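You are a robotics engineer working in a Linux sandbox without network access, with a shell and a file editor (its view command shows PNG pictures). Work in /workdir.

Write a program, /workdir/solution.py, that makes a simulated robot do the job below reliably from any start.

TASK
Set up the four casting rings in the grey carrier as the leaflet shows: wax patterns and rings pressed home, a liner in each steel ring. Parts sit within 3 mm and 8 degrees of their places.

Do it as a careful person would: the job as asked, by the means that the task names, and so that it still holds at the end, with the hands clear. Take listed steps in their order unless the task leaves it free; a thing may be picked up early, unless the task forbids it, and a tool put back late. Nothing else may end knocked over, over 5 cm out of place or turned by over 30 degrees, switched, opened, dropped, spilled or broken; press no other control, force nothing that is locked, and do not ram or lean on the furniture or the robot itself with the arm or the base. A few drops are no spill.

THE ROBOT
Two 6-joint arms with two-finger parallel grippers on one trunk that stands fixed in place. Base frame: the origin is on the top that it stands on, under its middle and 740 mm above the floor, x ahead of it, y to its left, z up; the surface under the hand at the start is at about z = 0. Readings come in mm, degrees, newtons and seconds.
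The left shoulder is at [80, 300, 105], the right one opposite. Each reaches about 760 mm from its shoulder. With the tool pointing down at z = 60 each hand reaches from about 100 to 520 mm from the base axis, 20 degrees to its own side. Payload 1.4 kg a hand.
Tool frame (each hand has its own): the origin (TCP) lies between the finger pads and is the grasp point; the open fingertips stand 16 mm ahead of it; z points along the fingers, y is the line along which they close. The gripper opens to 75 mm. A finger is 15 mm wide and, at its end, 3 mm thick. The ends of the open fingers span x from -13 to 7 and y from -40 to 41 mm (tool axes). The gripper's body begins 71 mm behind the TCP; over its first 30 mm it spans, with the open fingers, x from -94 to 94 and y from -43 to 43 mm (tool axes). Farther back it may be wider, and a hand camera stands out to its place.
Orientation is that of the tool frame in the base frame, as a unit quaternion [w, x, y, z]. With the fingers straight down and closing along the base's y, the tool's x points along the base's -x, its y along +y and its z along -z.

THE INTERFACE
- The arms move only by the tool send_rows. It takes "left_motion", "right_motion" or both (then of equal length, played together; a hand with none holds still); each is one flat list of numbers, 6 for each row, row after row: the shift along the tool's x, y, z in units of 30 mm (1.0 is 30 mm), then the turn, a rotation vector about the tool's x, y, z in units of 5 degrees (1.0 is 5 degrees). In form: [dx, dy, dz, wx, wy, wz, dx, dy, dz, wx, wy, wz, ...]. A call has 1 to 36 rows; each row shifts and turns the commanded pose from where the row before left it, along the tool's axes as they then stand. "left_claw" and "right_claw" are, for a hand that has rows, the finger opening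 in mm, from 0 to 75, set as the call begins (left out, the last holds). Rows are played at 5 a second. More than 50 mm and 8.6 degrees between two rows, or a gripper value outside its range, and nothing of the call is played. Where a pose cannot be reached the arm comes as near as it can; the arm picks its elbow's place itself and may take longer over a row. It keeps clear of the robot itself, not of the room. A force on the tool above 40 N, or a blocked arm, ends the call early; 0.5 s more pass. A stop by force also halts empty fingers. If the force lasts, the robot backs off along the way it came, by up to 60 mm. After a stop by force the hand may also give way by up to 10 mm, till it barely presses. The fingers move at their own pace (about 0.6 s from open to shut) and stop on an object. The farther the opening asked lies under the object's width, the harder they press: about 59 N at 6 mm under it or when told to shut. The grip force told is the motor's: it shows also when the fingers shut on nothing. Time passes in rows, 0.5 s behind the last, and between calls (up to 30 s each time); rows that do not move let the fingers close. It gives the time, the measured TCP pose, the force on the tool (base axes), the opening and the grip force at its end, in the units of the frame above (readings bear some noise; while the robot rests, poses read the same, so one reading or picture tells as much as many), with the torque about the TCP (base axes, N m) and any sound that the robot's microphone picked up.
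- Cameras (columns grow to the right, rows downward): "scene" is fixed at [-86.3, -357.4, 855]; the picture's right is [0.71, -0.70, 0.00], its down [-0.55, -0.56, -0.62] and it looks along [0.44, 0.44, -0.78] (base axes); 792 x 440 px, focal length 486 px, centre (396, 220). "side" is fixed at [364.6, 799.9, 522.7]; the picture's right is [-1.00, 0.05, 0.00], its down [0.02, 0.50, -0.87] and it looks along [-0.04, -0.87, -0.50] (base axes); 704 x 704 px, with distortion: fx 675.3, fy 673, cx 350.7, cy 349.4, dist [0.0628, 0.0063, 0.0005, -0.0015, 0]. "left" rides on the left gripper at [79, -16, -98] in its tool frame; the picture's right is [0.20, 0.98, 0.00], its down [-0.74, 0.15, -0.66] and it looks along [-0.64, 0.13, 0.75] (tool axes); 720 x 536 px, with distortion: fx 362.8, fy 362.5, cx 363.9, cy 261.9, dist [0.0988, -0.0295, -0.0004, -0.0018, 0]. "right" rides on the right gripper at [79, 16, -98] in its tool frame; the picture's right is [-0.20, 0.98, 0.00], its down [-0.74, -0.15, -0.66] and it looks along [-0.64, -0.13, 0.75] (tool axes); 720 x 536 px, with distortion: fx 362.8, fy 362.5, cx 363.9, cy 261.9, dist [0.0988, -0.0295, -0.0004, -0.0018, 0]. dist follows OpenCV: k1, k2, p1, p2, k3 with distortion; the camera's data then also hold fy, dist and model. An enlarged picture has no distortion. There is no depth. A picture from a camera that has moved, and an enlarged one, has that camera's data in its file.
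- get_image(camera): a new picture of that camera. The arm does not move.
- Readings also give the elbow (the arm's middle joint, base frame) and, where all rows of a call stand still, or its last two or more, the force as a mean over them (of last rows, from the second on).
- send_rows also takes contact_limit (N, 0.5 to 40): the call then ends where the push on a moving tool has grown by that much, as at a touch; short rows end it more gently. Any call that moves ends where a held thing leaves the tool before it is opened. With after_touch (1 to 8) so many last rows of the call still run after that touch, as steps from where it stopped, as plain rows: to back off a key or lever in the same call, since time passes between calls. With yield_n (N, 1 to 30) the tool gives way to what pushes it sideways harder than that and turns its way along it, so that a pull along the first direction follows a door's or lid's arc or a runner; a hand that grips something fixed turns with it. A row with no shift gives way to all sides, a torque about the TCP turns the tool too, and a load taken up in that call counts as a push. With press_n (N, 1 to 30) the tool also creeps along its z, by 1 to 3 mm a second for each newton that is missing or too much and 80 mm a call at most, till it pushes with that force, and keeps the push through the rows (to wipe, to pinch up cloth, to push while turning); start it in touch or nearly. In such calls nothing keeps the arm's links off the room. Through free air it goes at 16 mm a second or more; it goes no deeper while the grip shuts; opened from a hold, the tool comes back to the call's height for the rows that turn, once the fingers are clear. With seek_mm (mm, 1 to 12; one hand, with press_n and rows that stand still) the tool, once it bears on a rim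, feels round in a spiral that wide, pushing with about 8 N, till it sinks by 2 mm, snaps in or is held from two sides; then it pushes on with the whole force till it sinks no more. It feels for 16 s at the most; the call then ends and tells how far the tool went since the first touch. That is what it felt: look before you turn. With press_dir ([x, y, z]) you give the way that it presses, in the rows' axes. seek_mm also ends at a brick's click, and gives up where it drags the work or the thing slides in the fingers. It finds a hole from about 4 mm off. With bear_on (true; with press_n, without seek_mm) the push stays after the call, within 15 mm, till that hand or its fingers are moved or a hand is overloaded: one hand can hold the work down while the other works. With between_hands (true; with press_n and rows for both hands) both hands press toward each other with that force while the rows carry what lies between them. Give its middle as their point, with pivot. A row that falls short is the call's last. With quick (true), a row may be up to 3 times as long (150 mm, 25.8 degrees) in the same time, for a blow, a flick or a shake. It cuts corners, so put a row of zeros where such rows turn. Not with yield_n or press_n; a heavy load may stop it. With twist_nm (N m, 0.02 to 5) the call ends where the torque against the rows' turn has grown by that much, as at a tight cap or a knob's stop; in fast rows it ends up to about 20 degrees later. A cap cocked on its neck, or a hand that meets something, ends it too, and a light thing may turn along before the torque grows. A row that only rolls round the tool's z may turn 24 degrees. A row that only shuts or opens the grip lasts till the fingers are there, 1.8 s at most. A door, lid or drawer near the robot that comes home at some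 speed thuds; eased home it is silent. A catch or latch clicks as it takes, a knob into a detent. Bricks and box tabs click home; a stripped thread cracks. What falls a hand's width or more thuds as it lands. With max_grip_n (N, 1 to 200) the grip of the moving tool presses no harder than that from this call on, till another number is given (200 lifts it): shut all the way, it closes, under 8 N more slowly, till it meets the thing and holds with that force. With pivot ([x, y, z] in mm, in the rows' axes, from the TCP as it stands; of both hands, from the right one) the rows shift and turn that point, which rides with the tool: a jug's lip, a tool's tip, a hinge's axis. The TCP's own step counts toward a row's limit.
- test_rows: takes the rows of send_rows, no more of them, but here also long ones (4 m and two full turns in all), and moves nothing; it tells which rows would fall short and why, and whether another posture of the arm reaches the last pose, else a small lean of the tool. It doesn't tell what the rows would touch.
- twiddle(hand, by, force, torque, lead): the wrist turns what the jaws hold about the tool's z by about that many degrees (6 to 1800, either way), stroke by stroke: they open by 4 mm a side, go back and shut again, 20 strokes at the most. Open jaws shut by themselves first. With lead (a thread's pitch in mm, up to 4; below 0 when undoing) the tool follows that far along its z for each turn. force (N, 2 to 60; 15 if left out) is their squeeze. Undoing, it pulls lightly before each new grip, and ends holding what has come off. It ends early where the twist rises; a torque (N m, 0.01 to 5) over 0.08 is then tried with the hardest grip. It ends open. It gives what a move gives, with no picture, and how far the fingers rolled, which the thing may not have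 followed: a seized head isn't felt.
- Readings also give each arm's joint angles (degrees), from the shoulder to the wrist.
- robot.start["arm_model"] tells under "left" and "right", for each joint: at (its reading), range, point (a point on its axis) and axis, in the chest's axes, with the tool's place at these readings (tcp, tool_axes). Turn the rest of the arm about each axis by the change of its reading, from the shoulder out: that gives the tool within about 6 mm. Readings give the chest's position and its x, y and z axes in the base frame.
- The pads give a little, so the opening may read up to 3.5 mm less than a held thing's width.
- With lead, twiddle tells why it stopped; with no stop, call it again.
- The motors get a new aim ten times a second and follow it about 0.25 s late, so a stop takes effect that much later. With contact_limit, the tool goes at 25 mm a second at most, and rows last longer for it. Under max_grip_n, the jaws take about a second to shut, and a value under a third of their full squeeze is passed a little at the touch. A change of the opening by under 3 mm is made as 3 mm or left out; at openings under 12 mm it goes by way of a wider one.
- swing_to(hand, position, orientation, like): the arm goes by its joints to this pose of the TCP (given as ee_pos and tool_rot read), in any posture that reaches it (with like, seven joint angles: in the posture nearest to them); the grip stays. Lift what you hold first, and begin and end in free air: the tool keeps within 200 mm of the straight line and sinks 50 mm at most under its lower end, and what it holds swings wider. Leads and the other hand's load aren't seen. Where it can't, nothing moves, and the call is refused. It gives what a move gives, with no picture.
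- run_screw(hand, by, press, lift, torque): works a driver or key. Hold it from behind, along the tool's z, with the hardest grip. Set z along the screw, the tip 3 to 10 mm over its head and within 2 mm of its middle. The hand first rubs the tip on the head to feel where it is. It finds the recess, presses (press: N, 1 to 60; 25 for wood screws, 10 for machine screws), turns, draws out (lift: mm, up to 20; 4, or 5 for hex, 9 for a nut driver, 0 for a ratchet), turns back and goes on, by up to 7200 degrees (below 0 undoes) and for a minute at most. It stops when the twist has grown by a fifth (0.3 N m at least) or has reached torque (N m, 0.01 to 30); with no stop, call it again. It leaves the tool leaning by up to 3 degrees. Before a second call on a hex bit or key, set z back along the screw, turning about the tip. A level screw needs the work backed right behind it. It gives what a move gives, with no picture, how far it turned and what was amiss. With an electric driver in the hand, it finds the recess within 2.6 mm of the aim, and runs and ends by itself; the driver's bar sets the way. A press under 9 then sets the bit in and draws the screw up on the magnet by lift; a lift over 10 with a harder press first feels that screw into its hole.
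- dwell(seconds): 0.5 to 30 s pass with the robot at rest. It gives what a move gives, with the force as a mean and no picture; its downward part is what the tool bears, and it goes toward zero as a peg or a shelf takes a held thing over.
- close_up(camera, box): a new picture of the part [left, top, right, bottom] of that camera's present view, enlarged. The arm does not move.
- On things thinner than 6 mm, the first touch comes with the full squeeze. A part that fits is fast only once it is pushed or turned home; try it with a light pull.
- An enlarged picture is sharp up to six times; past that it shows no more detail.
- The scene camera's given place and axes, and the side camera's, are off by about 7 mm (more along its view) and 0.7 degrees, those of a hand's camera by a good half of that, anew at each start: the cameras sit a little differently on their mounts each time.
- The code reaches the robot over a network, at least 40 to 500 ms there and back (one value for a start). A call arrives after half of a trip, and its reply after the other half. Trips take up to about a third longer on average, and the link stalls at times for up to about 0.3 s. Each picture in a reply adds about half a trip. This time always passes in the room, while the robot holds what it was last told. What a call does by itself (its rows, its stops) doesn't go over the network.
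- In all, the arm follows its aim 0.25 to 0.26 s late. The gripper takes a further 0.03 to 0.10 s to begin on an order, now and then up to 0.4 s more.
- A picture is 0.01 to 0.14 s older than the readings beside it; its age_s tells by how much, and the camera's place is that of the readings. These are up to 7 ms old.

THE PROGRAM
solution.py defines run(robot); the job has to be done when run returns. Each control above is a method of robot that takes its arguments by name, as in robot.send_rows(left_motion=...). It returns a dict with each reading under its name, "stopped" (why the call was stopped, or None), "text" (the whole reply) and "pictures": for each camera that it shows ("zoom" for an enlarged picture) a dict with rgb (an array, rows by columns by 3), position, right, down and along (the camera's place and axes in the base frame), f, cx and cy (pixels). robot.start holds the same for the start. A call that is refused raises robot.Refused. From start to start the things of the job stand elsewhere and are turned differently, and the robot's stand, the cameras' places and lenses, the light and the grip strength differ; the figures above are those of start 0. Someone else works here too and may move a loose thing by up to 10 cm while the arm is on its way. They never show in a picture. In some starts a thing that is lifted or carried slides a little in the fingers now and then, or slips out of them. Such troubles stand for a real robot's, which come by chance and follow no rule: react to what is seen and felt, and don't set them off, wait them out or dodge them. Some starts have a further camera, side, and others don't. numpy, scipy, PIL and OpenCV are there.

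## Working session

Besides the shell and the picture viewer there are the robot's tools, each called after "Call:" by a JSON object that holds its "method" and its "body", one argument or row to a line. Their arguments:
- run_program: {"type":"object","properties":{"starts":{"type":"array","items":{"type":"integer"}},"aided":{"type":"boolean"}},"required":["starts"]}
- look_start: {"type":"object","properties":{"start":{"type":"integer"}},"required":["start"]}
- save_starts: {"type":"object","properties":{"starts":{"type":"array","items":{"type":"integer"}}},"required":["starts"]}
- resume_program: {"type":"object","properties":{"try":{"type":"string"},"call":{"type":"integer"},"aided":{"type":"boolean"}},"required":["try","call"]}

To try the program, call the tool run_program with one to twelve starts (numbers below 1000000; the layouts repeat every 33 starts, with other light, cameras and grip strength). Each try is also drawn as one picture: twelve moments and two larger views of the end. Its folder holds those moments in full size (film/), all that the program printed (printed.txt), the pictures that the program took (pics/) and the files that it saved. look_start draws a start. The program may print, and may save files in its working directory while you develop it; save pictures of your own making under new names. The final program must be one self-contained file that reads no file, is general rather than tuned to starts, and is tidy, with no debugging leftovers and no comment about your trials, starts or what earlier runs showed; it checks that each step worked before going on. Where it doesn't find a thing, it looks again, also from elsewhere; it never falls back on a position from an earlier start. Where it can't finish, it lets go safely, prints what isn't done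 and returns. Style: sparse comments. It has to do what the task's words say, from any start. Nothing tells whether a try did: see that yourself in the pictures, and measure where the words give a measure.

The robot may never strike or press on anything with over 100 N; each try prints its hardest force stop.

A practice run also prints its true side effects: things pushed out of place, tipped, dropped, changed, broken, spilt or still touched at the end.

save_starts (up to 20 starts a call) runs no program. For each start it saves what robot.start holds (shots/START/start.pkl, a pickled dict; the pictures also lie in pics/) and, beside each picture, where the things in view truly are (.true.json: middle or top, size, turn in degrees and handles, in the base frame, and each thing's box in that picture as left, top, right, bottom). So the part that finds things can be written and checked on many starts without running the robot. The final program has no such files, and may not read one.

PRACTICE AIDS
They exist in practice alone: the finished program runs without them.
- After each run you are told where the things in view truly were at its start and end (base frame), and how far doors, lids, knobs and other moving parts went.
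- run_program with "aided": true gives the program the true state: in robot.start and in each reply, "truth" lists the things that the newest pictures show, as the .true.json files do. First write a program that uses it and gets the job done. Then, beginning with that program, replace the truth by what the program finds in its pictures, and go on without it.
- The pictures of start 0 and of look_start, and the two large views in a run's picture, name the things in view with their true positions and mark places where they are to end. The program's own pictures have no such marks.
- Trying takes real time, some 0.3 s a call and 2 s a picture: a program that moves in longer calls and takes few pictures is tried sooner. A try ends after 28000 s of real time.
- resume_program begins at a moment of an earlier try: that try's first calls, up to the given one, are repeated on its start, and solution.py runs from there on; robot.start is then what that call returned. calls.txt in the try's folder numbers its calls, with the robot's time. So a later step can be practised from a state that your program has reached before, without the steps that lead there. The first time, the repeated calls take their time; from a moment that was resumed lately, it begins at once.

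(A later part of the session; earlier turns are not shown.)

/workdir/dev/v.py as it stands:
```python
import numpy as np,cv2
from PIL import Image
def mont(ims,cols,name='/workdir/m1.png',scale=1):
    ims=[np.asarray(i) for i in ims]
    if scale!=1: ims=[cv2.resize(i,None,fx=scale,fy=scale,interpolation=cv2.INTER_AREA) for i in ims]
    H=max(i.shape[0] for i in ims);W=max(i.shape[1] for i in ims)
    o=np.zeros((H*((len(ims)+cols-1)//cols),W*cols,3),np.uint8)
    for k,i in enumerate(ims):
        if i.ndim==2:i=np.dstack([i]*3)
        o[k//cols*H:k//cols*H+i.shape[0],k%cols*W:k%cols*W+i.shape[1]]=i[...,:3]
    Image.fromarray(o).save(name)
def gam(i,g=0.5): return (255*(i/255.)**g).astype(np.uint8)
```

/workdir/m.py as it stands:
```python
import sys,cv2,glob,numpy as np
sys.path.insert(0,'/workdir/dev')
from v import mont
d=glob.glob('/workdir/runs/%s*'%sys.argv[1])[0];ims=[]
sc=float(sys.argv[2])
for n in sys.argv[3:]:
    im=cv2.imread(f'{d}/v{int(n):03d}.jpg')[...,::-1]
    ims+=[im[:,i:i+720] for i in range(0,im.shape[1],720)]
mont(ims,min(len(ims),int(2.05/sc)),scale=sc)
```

```bash
cd /workdir; awk '/^\[(3[6-9][0-9]|40[0-9]|41[01])\]/' runs/034_start76/log.txt | cut -c1-120 | grep -v anchor; echo; awk '/^\[(5[4-9][0-9]|6[0-6][0-9])\]/' runs/034_start68/log.txt | cut -c1-120 | grep -v anchor; python3 m.py 034_start76 .5 83 98 113
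```

```text
[365] witness [   1.1 -145.8   91. ] 0.65
[367] #71 held share 0.53 [ 0.6 -0.4  0.6 -0.6 -0.6 -1.3]
[371] #74 held share 0.56 [0.  0.4 0.2 0.4 0.2 0.2]
[371] off hover [ 2.1  2.3  0.9  0.2 -0.7  0. ]
[381] #77 held share 0.56 [-0.2 -0.1  0.   0.1 -0.3  0.1]
[381] off hover [ 0.2 -0.3 -0.4  0.5 -2.4  0. ]
[384] lowered 2.41 [-1.4 -3.2 -4.4]
[386] #80 held share 0.49 [ 1.  -0.2 -0.2  0.  -1.2 -0.2]
[386] seen at [-0.7 -2.7 -3.9] 7.59
[390] #83 held share 0.56 [ 0.2  0.  -0.3 -0.2 -0.7 -0.5]
[390] off hover [  6.    4.    2.4   3.  -10.6  -0. ]
[397] #86 held share 0.58 [-0.4  0.1  0.8  1.4 -3.8  2.2]
[397] off hover [-3.1 -2.9  0.7 -3.   1.9 -0.1]
[403] #89 held share 0.56 [-0.1  0.1  0.   0.1 -0.5  0.1]
[403] off hover [ 0.4  0.  -1.  -1.1 -0.1 -0. ]
[405] #92 held share 0.58 [-0.1  0.1  0.1  0.2 -0.6  0.3]
[405] off hover [ 0.3 -0.3 -1.1 -1.7  0.1 -0. ]
[411] #95 held share 0.52 [ 0.1  0.9 -1.1 -0.1  0.4 -0.1]
[411] off hover [-0.3 -0.7  1.9 -0.3 -0.4  0. ]

[540] #99 held share 0.60 [-1.   0.7  0.4  0.7  0.1  6. ]
[544] #102 held share 0.63 [-0.   0.  -0.  -0.4 -0.2  0.1]
[544] off hover [-1.4  1.1  2.4  0.3  0.7 -0. ]
[548] #105 held share 0.61 [-0.1  0.   0.2  0.2 -0.1 -0.1]
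[548] off hover [ 0.7  0.9 -1.3  0.2 -0.  -0. ]
[553] #108 held share 0.64 [ 0.1 -0.  -0.2 -0.1  0.1  0.1]
[553] off hover [-0.2 -0.5  0.5  0.2  0.2 -0. ]
[560] #111 held share 0.64 [-0.   0.   0.1  0.  -0.1  0.1]
[560] off hover [ 0.3  0.5 -0.3  0.3  0.7 -0. ]
[563] lowered 3.74 [ 0.4 -5.2 -3.1]
[565] #114 held share 0.56 [ 0.2 -0.  -0.2  0.6 -5.9  1.9]
[565] seen at [-0.5 -1.1 -3.3] 4.41
[569] #117 held share 0.60 [ 0.1 -0.  -0.1  0.6 -1.2  0.3]
[569] off hover [-1.8  0.3  2.5  4.9  5.2 -0.2]
[574] #120 held share 0.62 [ 0.   0.1 -0.   0.8  0.2 -0.2]
[574] off hover [-0.3  0.3 -0.5 -0.1  0.1 -0. ]
[576] #123 held share 0.62 [-0.   0.   0.   0.1 -0.  -0. ]
[576] off hover [-0.3  0.3 -0.6 -0.1  0.1 -0. ]
[578] #126 held share 0.63 [ 0.  -0.  -0.  -0.   0.1 -0. ]
[578] off hover [-0.4  0.3 -0.6 -0.2  0.2 -0. ]
[580] #129 held share 0.61 [ 0. -0. -0. -0.  0.  0.]
[580] off hover [-0.4  0.3 -0.6 -0.2  0.2 -0. ]
[583] lowered 6.96 [ 2.  -0.7  0.2]
[585] #132 held share 0.58 [ 0.1 -0.1 -0.1 -0.  -2.5  0.2]
[585] seen at [ 1.6  1.4 -0.1] 3.18
[589] #135 held share 0.59 [ 0.   0.1  0.   0.  -0.1  0.1]
[589] off hover [ 1.6  0.1  1.8 -0.6  5.7 -0. ]
[592] lowered 13.9 [4.9 4.7 7.1]
[594] #138 held share 0.58 [ 0.1 -0.2 -0.1  0.   0.   0.2]
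[594] seen at [5.4 5.7 6.8] 10.76
[598] #141 held share 0.61 [-0.1  0.2  0.1 -0.1  0.3 -0.5]
[598] off hover [ 8.  -0.2  7.6 -3.  13.7  0.1]
[605] #144 held share 0.61 [-0.2 -0.   0.1  0.2 -0.3  0.2]
[605] off hover [ 0.6 -0.2 -0.1 -0.5 -0.2 -0. ]
[607] #147 held share 0.61 [-0.   0.1  0.1  0.1  0.  -0.1]
[607] off hover [ 0.4 -0.3 -0.  -0.5 -0.2 -0. ]
[609] #150 held share 0.60 [-0.  -0.   0.   0.1 -0.   0. ]
[609] off hover [ 0.3 -0.3 -0.1 -0.5 -0.2 -0. ]
[611] #153 held share 0.62 [ 0. -0. -0. -0.  0. -0.]
[611] off hover [ 0.2 -0.3 -0.1 -0.5 -0.2 -0. ]
[614] lowered 14.28 [4.1 2.1 7.5]
[616] #156 held share 0.44 [ 0.9  1.2 -2.6  0.7 -0.8  0.6]
[616] seen at [5.5 3.7 7.9] 4.92
[620] #159 held share 0.58 [-0.7 -1.2  2.4 -0.5  1.2 -0.7]
[620] off hover [ 5.6 -1.6  7.1 -4.7  6.4  0.1]
[625] #162 held share 0.60 [-0.2 -0.   0.3  0.2 -0.5  0.1]
[625] off hover [-0.3  0.6 -1.7  0.7 -0.1 -0.1]
[629] #165 held share 0.59 [ 0.  -0.1 -0.  -0.   0.  -0. ]
[629] off hover [-2.3 -0.6 -1.   0.1 -0.1 -0. ]
[633] #168 held share 0.60 [-0.1  0.   0.  -0.1 -0.2  0.3]
[633] off hover [ 1.1  0.2  0.8  0.3 -0.6 -0. ]
[635] #171 held share 0.60 [ 0.  -0.  -0.  -0.   0.2 -0.1]
[635] off hover [ 1.1  0.2  0.8  0.2 -0.5 -0. ]
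[638] lowered 11.62 [2.6 1.3 4.8]
[640] #174 held share 0.48 [ 1.7 -1.  -0.1  0.3 -0.2  0.9]
[640] seen at [4.1 2.6 6.1] 4.75
[644] #177 held share 0.59 [-1.6  1.   0.  -0.7  0.5 -1. ]
[644] off hover [ 2.9 -1.   4.7 -3.2  8.2  0.1]
[649] #180 held share 0.59 [-0.2  0.1  0.2  0.6 -0.5  0.1]
[649] off hover [ 0.6  1.  -1.6  0.8 -1.2 -0.1]
[653] #183 held share 0.60 [-0.1 -0.1  0.  -0.2 -0.2  0.2]
[653] off hover [-2.   0.3 -1.6  0.7  0.1 -0.1]
[658] #186 held share 0.57 [ 0.1  0.  -0.2  0.1  0.4 -0.2]
[658] off hover [-1.3 -0.4 -0.6  0.1  0.7 -0. ]
[661] #189 held share 0.57 [-0.   0.1  0.  -0.   0.2 -0.1]
[661] off hover [-1.  -0.2 -0.4 -0.1  0.1 -0. ]
[664] !! send_rows stopped in row 3 (left hand): the force on the tool passed its limit at 40 N (the readings are from a
[664] short ["left joints allow a turn about the tool's z of: [120.0, -10.0]", 'stops so far: 1, the hardest at 40 N', '
[666] SETBACK green wax pattern stopped in row 3 (left hand): the force on the tool passed its limit at 40 N (the readin
```

View /workdir/m1.png

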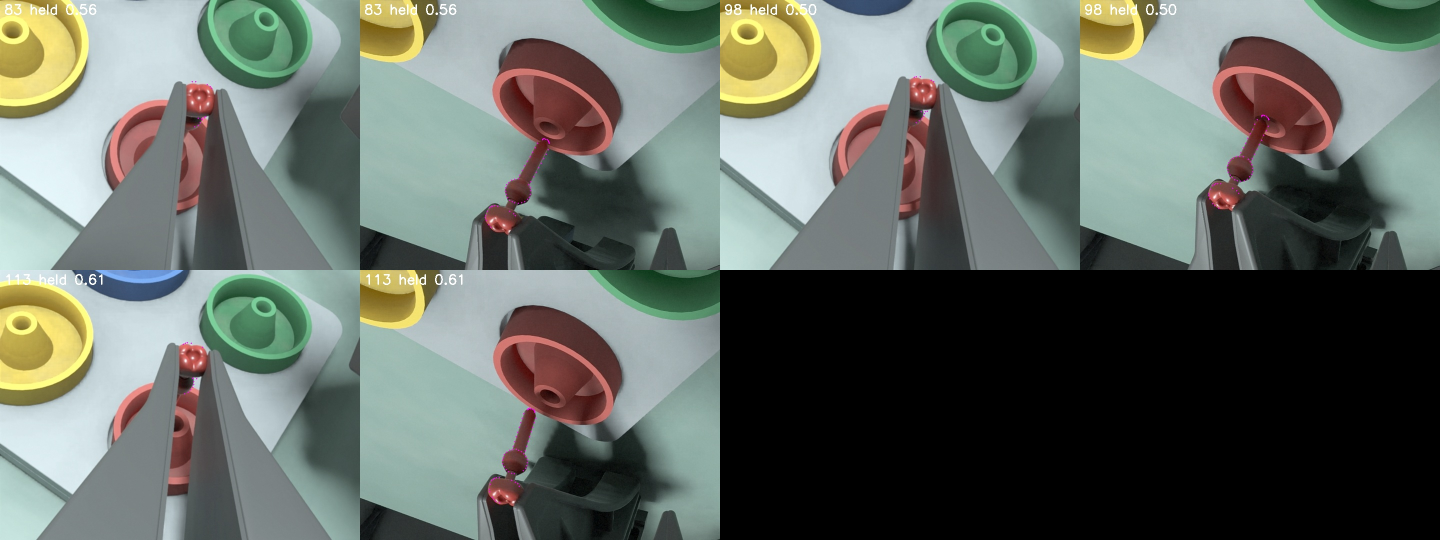

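```bash
cd /workdir; grep -B3 'SETBACK.*does not see' runs/034_start{76,67}/log.txt | cut -c1-140; n=$(grep -B2 'SETBACK.*does not see' runs/034_start76/log.txt | grep -o '#[0-9]*' | tr -d '#' | tr '\n' ' '); python3 m.py 034_start76 .5 $n; cp m1.png m2.png;  n=$(grep -B2 'SETBACK.*does not see' runs/034_start67/log.txt | grep -o '#[0-9]*' | tr -d '#' | tr '\n' ' '); python3 m.py 034_start67 .5 $n; python3 -c "
import cv2,numpy as np
a,b=cv2.imread('m2.png'),cv2.imread('m1.png');b=np.pad(b,((0,0),(0,a.shape[1]-b.shape[1]),(0,0)));cv2.imwrite('m1.png',np.vstack([a,b]))"
```

```text
runs/034_start76/log.txt-[550] witness [ 109.  -145.6  107. ] 0.52
runs/034_start76/log.txt-[551] #118 anchor share 0.18 [0. 0. 0.]
runs/034_start76/log.txt-[552] #119 anchor share 0.89 [-3.8  2.  -0.2]
runs/034_start76/log.txt:[552] SETBACK red wax pattern the hand does not see its place
--
runs/034_start76/log.txt-[595] witness [ 137.3 -104.   111.7] 0.61
runs/034_start76/log.txt-[596] #122 anchor share 0.35 [0. 0. 0.]
runs/034_start76/log.txt-[597] #123 anchor share 0.89 [-2.8  1.2 -0.7]
runs/034_start76/log.txt:[597] SETBACK green wax pattern the hand does not see its place
--
runs/034_start67/log.txt-[511] witness [-10.8 147.7  97.4] 0.64
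runs/034_start67/log.txt-[512] #98 anchor share 0.36 [0. 0. 0.]
runs/034_start67/log.txt-[513] #99 anchor share 0.89 [-0.   1.1  0.1]
runs/034_start67/log.txt:[513] SETBACK green wax pattern the hand does not see its place
```

View /workdir/m1.png

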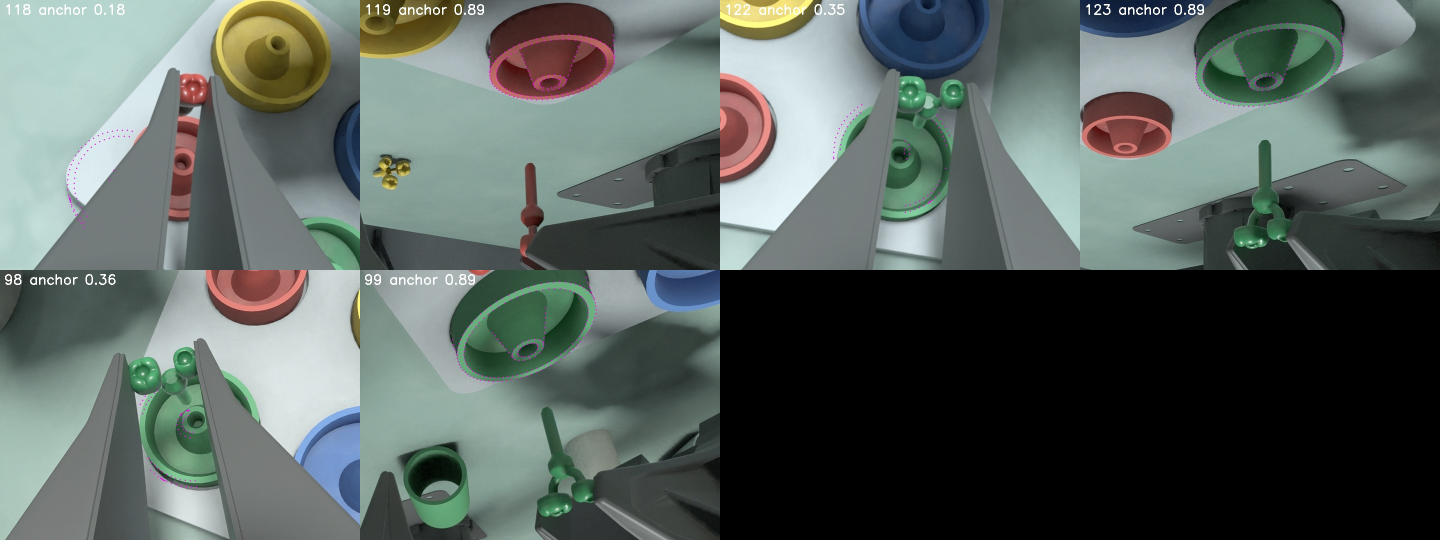

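```bash
cd /workdir; wc -l src/*.py; cat src/a_geometry.py src/b_arm.py
```

```text
   180 src/a_geometry.py
   266 src/b_arm.py
   171 src/c_view.py
   218 src/d_shapes.py
   344 src/d_things.py
   296 src/e_world.py
    11 src/ed.py
   637 src/f_job.py
    33 src/fake.py
   109 src/x_dev.py
  2265 total
"""Sets up the four casting rings in the grey carrier. Lengths are in mm, angles in radians."""
import copy
import itertools
from collections import namedtuple

import cv2
import numpy as np
from scipy import ndimage
from scipy.optimize import least_squares
from scipy.spatial.transform import Rotation

DEG = np.pi / 180
X, Y, Z = 0, 1, 2
UP = np.array([0., 0., 1.])
rng = np.random.default_rng(0)
inv = np.linalg.inv


class Setback(Exception):
    """A step did not work and may be tried again."""


class Refusal(Setback):
    """The controller would not let an arm go that way."""


# ---------------------------------------------------------------- geometry

def shift(x=0., y=0., z=0.):
    x, y, z = np.broadcast_arrays(x, y, z)
    T = np.tile(np.eye(4), x.shape + (1, 1))
    T[..., 0, 3], T[..., 1, 3], T[..., 2, 3] = x, y, z
    return T


def turn(axis, angle):
    T = np.tile(np.eye(4), np.shape(angle) + (1, 1))
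    i, j = (axis + 1) % 3, (axis + 2) % 3
    T[..., i, i] = T[..., j, j] = np.cos(angle)
    T[..., j, i] = np.sin(angle)
    T[..., i, j] = -T[..., j, i]
    return T


def twist(v):
    """The pose for a shift and a rotation vector."""
    T = shift(*v[..., :3].T)
    T[..., :3, :3] = Rotation.from_rotvec(v[..., 3:]).as_matrix()
    return T


def nudged(T, x, pivot):
    """A pose shifted and turned in the frame of a pivot."""
    return pivot @ twist(x) @ inv(pivot) @ T


def untwist(T):
    return np.concatenate([T[..., :3, 3], Rotation.from_matrix(T[..., :3, :3]).as_rotvec()], -1)


def apply(T, points):
    points = np.asarray(points, float)
    origin = T[..., :3, 3] if points.ndim == 1 else T[..., None, :3, 3]
    return points @ np.swapaxes(T[..., :3, :3], -1, -2) + origin


def length(v):
    return np.linalg.norm(v, axis=-1)


def unit(v):
    return v / (length(v)[..., None] + 1e-12)


def lean(T):
    """The angle between a pose's z axis and the vertical."""
    return np.arccos(np.clip(T[..., 2, 2], -1, 1))


def grid(*axes):
    return np.stack(np.meshgrid(*axes, indexing='ij'), -1).reshape(-1, len(axes))


def spokes(count):
    """Directions all round the z axis, and the tangents there."""
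    return np.moveaxis(turn(Z, np.arange(count) * 2 * np.pi / count)[:, :3, :2], -1, 0)


def segment_distance(points, a, b):
    a, d = np.asarray(a, float), np.subtract(b, a)
    t = np.clip(((points - a) * d).sum(-1) / (d * d).sum(-1), 0, 1)
    return length(points - a - t[..., None] * d)


# ---------------------------------------------------------------- kinematics

LINKS = [((0, 0, 0), Z), ((20, 0, 0), Y), ((0, 0, 264), Y), ((245, 0, 60), Y), ((0, 0, -74), X), ((0, 0, 0), Z)]
DOWN = np.diag([-1., 1., -1., 1.])
FLANGE = DOWN @ shift(44, 0, 166.25)
MASSES = [(1, (0, 0, 132), 1.2), (2, (122, 0, 30), 1.), (3, (30, 0, -44), .5), (4, (0, 0, 0), .4), (6, (-40, 0, -95), .7)]


def frames(q):
    """The frames after each joint, then the tool's, seen from the shoulder."""
    T, out = np.eye(4), []
    for j, (offset, axis) in enumerate(LINKS):
        T = T @ shift(*offset) @ turn(axis, q[..., j])
        out.append(T)
    return out + [T @ FLANGE]


def solve(T):
    """Joint angles for tool poses seen from the shoulder; NaN where out of reach."""
    wrist = T @ inv(FLANGE)
    x, y, z = np.moveaxis(wrist[..., :3, 3], -1, 0)
    heading = np.arctan2(y, x)
    M = turn(Z, -heading) @ wrist
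    pitch = np.arctan2(M[..., 0, 2], M[..., 2, 2])
    r, z = np.hypot(x, y) - 20 + 74 * np.sin(pitch), z + 74 * np.cos(pitch)
    upper, fore = 264., np.hypot(245., 60.)
    cosine = (r * r + z * z - upper ** 2 - fore ** 2) / (2 * upper * fore)
    bend = np.arccos(np.where(abs(cosine) < 1, cosine, np.nan))
    shoulder = np.arctan2(r, z) - np.arctan2(fore * np.sin(bend), upper + fore * cosine)
    elbow = bend - np.arctan2(245., 60.)
    return np.stack([heading, shoulder, elbow, pitch - shoulder - elbow, -np.arcsin(np.clip(M[..., 1, 2], -1, 1)),
                     np.arctan2(M[..., 1, 0], M[..., 1, 1])], -1)


def jacobian(q, point=(0, 0, 0)):
    F = frames(q)
    axes = np.array([F[j][:3, axis] for j, (_, axis) in enumerate(LINKS)])
    levers = apply(F[6], point) - np.array([f[:3, 3] for f in F[:6]])
    return np.vstack([np.cross(axes, levers).T, axes.T])


def gravity(q):
    """The torque of the arm's weight on each joint, in N m."""
    F = frames(q)
    torque = np.zeros(np.shape(q))
    for k, centre, mass in MASSES:
        for j, (_, axis) in enumerate(LINKS[:k + 1]):
            moment = np.cross(apply(F[k], centre) - F[j][..., :3, 3], UP * -.00981 * mass)
            torque[..., j] += (moment * F[j][..., :3, axis]).sum(-1)
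    return torque


def tool_pose(point, yaw, tilt, roll=0.):
    """Fingers down at a point; a positive tilt points them toward the camera's side."""
    return shift(*np.moveaxis(np.asarray(point, float), -1, 0)) @ turn(Z, yaw) @ DOWN @ turn(Y, tilt) @ turn(X, roll)


# The robot's shape as balls: (x, z, radius) for a finger, (x, y, z, radius) otherwise.
FINGER = np.array([(5, 14, 2), (1, 14, 2), (-3, 14, 2), (4, 7, 3), (-2, 7, 3), (-8, 7, 3), (3, -1, 4), (-6, -1, 4),
                   (-14, -1, 4), (2, -11, 5), (-10, -11, 5), (-21, -11, 5), (0, -23, 7), (-15, -23, 7), (-29, -23, 7),
                   (-2, -37, 9), (-21, -37, 9), (-40, -38, 9), (-3, -54, 11), (-28, -54, 11), (-52, -50, 11),
                   (-68, -57, 11), (-85, -62, 11), (-3, -68, 11), (-28, -68, 11), (-55, -68, 11)], float)
BODY = np.array([(x, y, -76, 16) for x in (-82, -57, -32, -7) for y in (-27, 0, 27)] + [(-80, 0, -98, 18)]
                + [(-44, 0, z, 32) for z in (-100, -125, -150, -175)], float)
BRACKET = np.array([(x, -.14 * (x + 44), .14 * x - 121, 8) for x in range(-5, 71, 15)] + [(86, -18, -107, 18)], float)
LIMBS = {3: np.array([(50, 0, -74, 38), (72, 0, -74, 36), (35, 0, -29, 34), (0, 0, 0, 42)], float),
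         2: np.array([(245 * t, 0, 60 * t, 46) for t in (.8, .6, .4, .2, 0)]),
         1: np.array([(0, 0, 264 * t, 42) for t in (.8, .6, .4, .2, 0)])}


FINGER_FILLING = np.array([(x, 16 - back, r) for back in 11 * 1.14 ** np.arange(14) - 10 for r in [1.4 + .14 * back]
                           for x in np.linspace(7 - r, r - 5 - .82 * back, 7)])


def finger_balls(finger, width):
    x, z, r = np.repeat(finger, 2, 0).T
    return np.c_[x, (width / 2 + .8 * r) * np.tile([-1, 1], len(finger)), z, r]


def hand_balls(side, width):
    return np.vstack([finger_balls(FINGER, width), BODY, BRACKET * [1, side, 1, 1]])


def place_balls(T, balls):
    centres = apply(T, balls[:, :3])
    return np.concatenate([centres, np.broadcast_to(balls[:, 3:], centres.shape[:-1] + (1,))], -1)


# ---------------------------------------------------------------- one arm

STIFFNESS = np.array([80, 80, 80, 10, 10, 10.])
FRICTION = np.array([.42, .7, .9, 1.2, 1.1, 1.]) * DEG
JITTER = np.array([.12, .18, .18, .2, .2, .2]) * DEG
# What is calibrated: the arm's mount, the camera's mount, joint offsets, joint flex and backlash.
ERROR_MEAN = np.r_[np.zeros(18), np.array([0, .03, .03, .45, .6, .5, -.17, -.07, -.03, -.06, -.12, -.07]) * DEG]
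ERROR_SPREAD = np.r_[10, 5, 4, np.array([.7, 1, .7]) * DEG, 3, 3, 3, [.4 * DEG] * 3, [3 * DEG] * 6,
                     np.array([.01, .08, .08, .25, .25, .25] + [.07] * 6) * DEG]


class Arm:
    def __init__(self, robot, name):
        self.robot, self.name, self.side = robot, name, 1 if name == 'left' else -1
        self.shoulder = shift(60, 300 * self.side, 105)
        self.mount = shift(78.6, -16.3 * self.side, -98) @ turn(Z, -(90 + 11.7 * self.side) * DEG) \
            @ turn(X, 41.06 * DEG) @ turn(Z, np.pi)
        self.low, self.high = np.array([[-145, -88, -88, -178, -88, -118], [145, 118, 85, -2, 88, 118]]) * DEG
        self.lens = robot.start['pictures'][name]
        self.errors, self.cast = ERROR_MEAN.copy(), np.zeros(2, np.float32)
        self.lag_precision = np.tile(np.diag([1 / .3, 1 / .1, 1 / .4, 1 / .1]) ** 2, (6, 1, 1))
        self.lag_evidence = np.array([self.lag_precision[j] @ [FRICTION[j], .05 * DEG, 0, 0] for j in range(6)])
        self.held, self.in_hand, self.taken_at, self.fingertip = None, None, None, None
        self.partner, self.subject, self.anchor, self.shyness = None, None, None, 0
        self.read(robot.start)
        self.aim = self.q.copy()

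    def call(self, control, **arguments):
        """Works one of the robot's controls and listens for the part at hand to snap home."""
        reply = getattr(self.robot, control)(**arguments)
        if self.subject and 'heard: snap' in reply['text']:
            self.subject.snapped = self.subject.snaps
        return reply

    def move(self, control, **arguments):
        """Reads both arms after a move, since the resting one creeps."""
        reply = self.call(control, **arguments)
        for arm in (self, self.partner):
            arm.read(reply)
        return reply

    def read(self, reply):
        a, s = reply[self.name + '_joint angles'], self.side
        q = np.array([-s * a[0], a[1], a[3] - 90, a[4] - 90, s * (a[5] - 90), s * a[6]]) * DEG
        J = jacobian(q)[:3] / .13
        miss = (reply[self.name + '_ee_pos'] - self.nominal(q)[:3, 3]) / .13
        self.q = q + np.linalg.solve(J.T @ J + np.eye(6) / (.035 * DEG) ** 2, J.T @ miss)
        self.width = reply[self.name + '_width']

    def nominal(self, q):
        return self.shoulder @ frames(q)[6]

    def bent(self, q, strain=0., errors=None):
        """True joint angles for motor angles q; strain is the aim's lead over them."""
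        e = self.errors if errors is None else errors
        return q + e[12:18] + e[18:24] * gravity(q) + e[24:30] * np.tanh(4 * strain / DEG)

    def base(self, errors=None):
        return self.shoulder @ twist((self.errors if errors is None else errors)[:6])

    def lens_pose(self, errors=None):
        return self.mount @ twist((self.errors if errors is None else errors)[6:12])

    def tool_at(self, q, strain=0., errors=None):
        return self.base(errors) @ frames(self.bent(q, strain, errors))[6]

    @property
    def tool(self):
        return self.tool_at(self.q, self.aim - self.q)

    def joints_for(self, T):
        true = solve(inv(self.base()) @ T)
        return 2 * true - self.bent(true)

    def slack(self, q):
        """The distance to the nearest joint limit."""
        return np.nan_to_num(np.minimum(q - self.low, self.high - q).min(-1), nan=-1)

    def balls(self, q, width, load=True):
        """The balls of the hand with its load, then of the wrist, the forearm and the upper arm."""
        F, base, hand = frames(self.bent(q)), self.base(), hand_balls(self.side, width)
        if load and self.held:
            hand = np.vstack([hand, place_balls(self.in_hand, self.held.shape.balls)])
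        return np.concatenate([place_balls(base @ F[k], b) for k, b in [(6, hand), *LIMBS.items()]], -2)

    def body_gap(self, q, balls):
        """The distance from the arm's balls to the zones that the controller keeps around the trunk and the arms' roots."""
        p, r = balls[..., :3], balls[..., 3]
        shoulder, elbow = ((self.base() @ f)[..., None, :3, 3] for f in frames(self.bent(q))[1:3])
        near, far = (segment_distance(p, (60, y, 0), (60, y, 90)) - 75 for y in (300 * self.side, -300 * self.side))
        own = np.minimum(near, segment_distance(p, shoulder, elbow) - 58)
        trunk = np.minimum.reduce([far, segment_distance(p, (0, 0, 0), (-200, 0, 700)) - 45,
                                   segment_distance(p, (0, 0, 0), (0, 0, 60)) - 68])
        return np.minimum((own - r)[..., :-10].min(-1), (trunk - r)[..., :-3].min(-1)) - self.shyness

    def lag_terms(self, q, way):
        load = gravity(q)
        return np.stack([way, way * abs(load), np.ones(6), load], -1)

    def lead(self, q, way):
        """How far the aim must lie beyond q to overcome friction and sag."""
        weights = np.linalg.solve(self.lag_precision, self.lag_evidence[..., None])[..., 0]
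        return (self.lag_terms(q, way) * weights).sum(-1)

    def learn_lag(self, way):
        terms = self.lag_terms(self.q, way) * abs(way)[:, None] / .2
        self.lag_precision += terms[:, :, None] * terms[:, None, :]
        self.lag_evidence += terms * (self.aim - self.q)[:, None] / .2

    def play(self, aims, hold=1, width=None, test=False, **options):
        """Sends joint aims as rows, split so that no row is too long."""
        path = [self.aim]
        for aim in list(aims) + [aims[-1]] * hold:
            aim = np.clip(aim, self.low + .2 * DEG, self.high - .2 * DEG)
            for count in itertools.count(1):
                q = np.linspace(path[-1], aim, count + 1)
                steps = self.steps(q)
                if length(steps[:, :3]).max() < 45 and length(steps[:, 3:]).max() < 8.2 * DEG:
                    break
            path += list(q[1:])
        if width is not None:
            options[self.name + '_claw'] = float(width)
        for i in range(0, len(path) - 1, 36):
            q = np.array(path[i:i + 37])
            rows = {self.name + '_motion': (self.steps(q) / np.repeat([30, 5 * DEG], 3)).ravel().tolist()}
            if test and 'fall short' in self.call('test_rows', **rows)['text']:
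                note('refused', self.robot.last['text'][:200], q[0] / DEG, q[-1] / DEG)
                self.shyness += 12
                raise Refusal('the arm cannot go there')
            reply = self.move('send_rows', **rows, **options)
            self.aim = q[-1]
            if reply['stopped'] or 'out of reach' in reply['text']:
                note('short', [l for l in reply['text'].split('\n') if not l.startswith(('left_', 'right_', 'chest', 'clock'))], self.q / DEG, self.aim / DEG)
                self.shyness += 12 * (not reply['stopped'])
                self.recover()
                raise Setback(reply['stopped'] or 'the arm fell short')
            if self.held and self.width < 1:
                raise Setback('it slipped from the fingers')

    def steps(self, q):
        T = self.nominal(q)
        return untwist(inv(T[:-1]) @ T[1:])

    def swing(self, q):
        """Sets the commanded pose absolutely."""
        T = self.nominal(q)
        self.move('swing_to', hand=self.name, position=T[:3, 3].tolist(),
                  orientation=np.roll(Rotation.from_matrix(T[:3, :3]).as_quat(), 1).tolist())
        self.aim = q.copy()

    def recover(self):
        """After a stop the commanded pose is unknown: rises into free air and sets it anew."""
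        T = self.nominal(self.q)
        count = int(np.clip((120 - T[2, 3]) / 10, 1, 7))
        row = np.r_[T[2, :3] / 3, 0, 0, 0]
        self.move('send_rows', **{self.name + '_motion': np.tile(row, count).tolist()})
        try:
            self.swing(np.clip(self.q, self.low + DEG, self.high - DEG))
        except self.robot.Refused:
            self.aim = self.q.copy()

    def follow(self, path, step=40., hold=1, **options):
        """Moves through joint waypoints, leading each joint by its friction."""
        aims, last, way = [], self.q, np.zeros(6)
        for q in path:
            travel = q - last
            way = np.where(abs(travel) > .1 * DEG, np.sign(travel), way)
            reach = abs(jacobian(q)[:3] @ travel).sum()
            count = int(max(reach / step, abs(travel).max() / (step * .19 * DEG))) + 1
            lead = self.lead(q, way)
            aims += [p + lead for p in np.linspace(last, q, count + 1)[1:]] + [q + lead] * (count > 2)
            last = q
        self.play(aims, hold, test=True, **options)
        if hold:
            self.learn_lag(way * (abs(travel) > 2 * DEG))

    def glide(self, goal, step=12., **options):
        """Moves the tool to a pose along a straight line."""
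        start = self.tool
        move = np.r_[goal[:3, 3] - start[:3, 3], untwist(inv(start) @ goal)[3:]]
        count = int(max(length(move[:3]) / step, length(move[3:]) / (5 * DEG))) + 1
        poses = [shift(*move[:3] * t) @ start @ twist(np.r_[0, 0, 0, move[3:] * t])
                 for t in np.linspace(0, 1, count + 1)[1:]]
        path = self.joints_for(np.array(poses))
        if self.slack(path).min() < -2 * DEG:
            raise Setback('out of reach')
        self.follow(path, **options)

    def rise(self, height):
        """Lifts the tool straight up as far as it can go, and the rest of the way with the shoulder."""
        path = self.joints_for(shift(z=np.linspace(0, height, int(height / 12) + 2)[1:]) @ self.tool)
        within = np.logical_and.accumulate(self.slack(path) > min(0, self.slack(self.q) - DEG))
        path = list(path[within])
        if not within.all():
            q = path[-1] if path else self.q
            path.append(q + height * (1 - within.mean()) / jacobian(q)[2, 1] * np.eye(6)[1])
        self.follow(path)

    def grip(self, width, force=None):
        options = {} if force is None else {'max_grip_n': float(force)}
        self.play([self.aim], hold=0, width=width, **options)

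    def step_joints(self, change):
        """Moves only the joints with a change; friction keeps the others where they are."""
        way = np.sign(change)
        lead = self.lead(self.q, way)
        lead += way * np.clip(way * (self.aim - self.q - lead), 0, 2 * DEG)
        self.play([np.where(way != 0, self.q + change + lead, self.aim)], hold=2)

    def settle(self, point, goal, weights, tolerance, attitude, tries=8):
        """Brings a point of the tool to a goal. Each joint that moves adds its own jitter, so few are used."""
        for attempt in range(tries + 1):
            T = self.tool
            miss = weights @ (goal - apply(T, point))
            if length(miss) < tolerance or attempt == tries:
                return length(miss) < tolerance
            twist_weights = np.array([.25, .25, .1]) / DEG
            miss = np.r_[miss, twist_weights * untwist(attitude @ inv(T))[3:]]
            J = jacobian(self.bent(self.q), point)
            J = np.vstack([weights @ J[:3], twist_weights[:, None] * J[3:]])
            options = []
            for used in itertools.product((0, 1), repeat=6):
                change = np.linalg.lstsq(J * used, miss, rcond=1e-6)[0] * used
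                if any(used) and self.slack(self.q + change) > min(1.5 * DEG, self.slack(self.q) - .1 * DEG):
                    cost = ((J @ change - miss) ** 2).sum() + ((J * used * JITTER) ** 2).sum()
                    options.append((cost, tuple(change)))
            if not options:
                return False
            self.step_joints(np.array(min(options)[1]))

    def lower(self, point, height):
        """Lowers a point of the tool with the shoulder alone, which is the steadiest way. Gives how far it stays above."""
        for attempt in range(3):
            above = apply(self.tool, point)[2] - height
            if above < .7:
                break
            change = -min(above, 12 if attempt == 0 else 3) / jacobian(self.bent(self.q), point)[2, 1]
            self.step_joints(change * np.eye(6)[1])
        return apply(self.tool, point)[2] - height

    def hover(self, goal, point, height):
        """The pose from which lowering a point by this height leads to a goal."""
        q = self.joints_for(goal)
        if np.isnan(q).any():
            raise Setback('out of reach')
        return self.tool_at(q + height / jacobian(self.bent(q), point)[2, 1] * np.eye(6)[1])

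    def line_up(self, goal, point, height, tolerance, tries=8):
        """Brings a point of the tool to where lowering takes it to the goal. Tells whether it is there."""
        hover = self.hover(goal, point, height)
        drift = (apply(goal, point) - apply(hover, point)) / height
        weights = np.array([[1, 0, drift[0]], [0, 1, drift[1]], [0, 0, .25 * tolerance]])
        if tries and length(untwist(inv(hover @ shift(*point)) @ self.tool @ shift(*point)) * [1, 1, 1, 120, 120, 40]) > 6:
            self.glide(hover)
        return self.settle(point, apply(hover, point), weights, tolerance, hover, tries)

    def press(self, goal, point, force):
        """Pushes straight down at a point of the tool, by aiming each joint beyond a goal as far as its spring asks."""
        q = self.joints_for(goal)
        rest = q + self.lead(q, np.zeros(6))
        bend = -force / 1000 * jacobian(self.bent(q), point)[2] / STIFFNESS
        self.play(np.vstack([np.linspace(self.aim, rest, 4)[1:], np.linspace(rest, rest + bend, 11)[1:]]), hold=3)
        note('   force', np.array(self.robot.last[self.name + '_ft_force']), apply(self.tool, point) - apply(goal, point))
        self.play(np.linspace(self.aim, self.q + self.lead(self.q, np.zeros(6)), 5)[1:], hold=2)
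```

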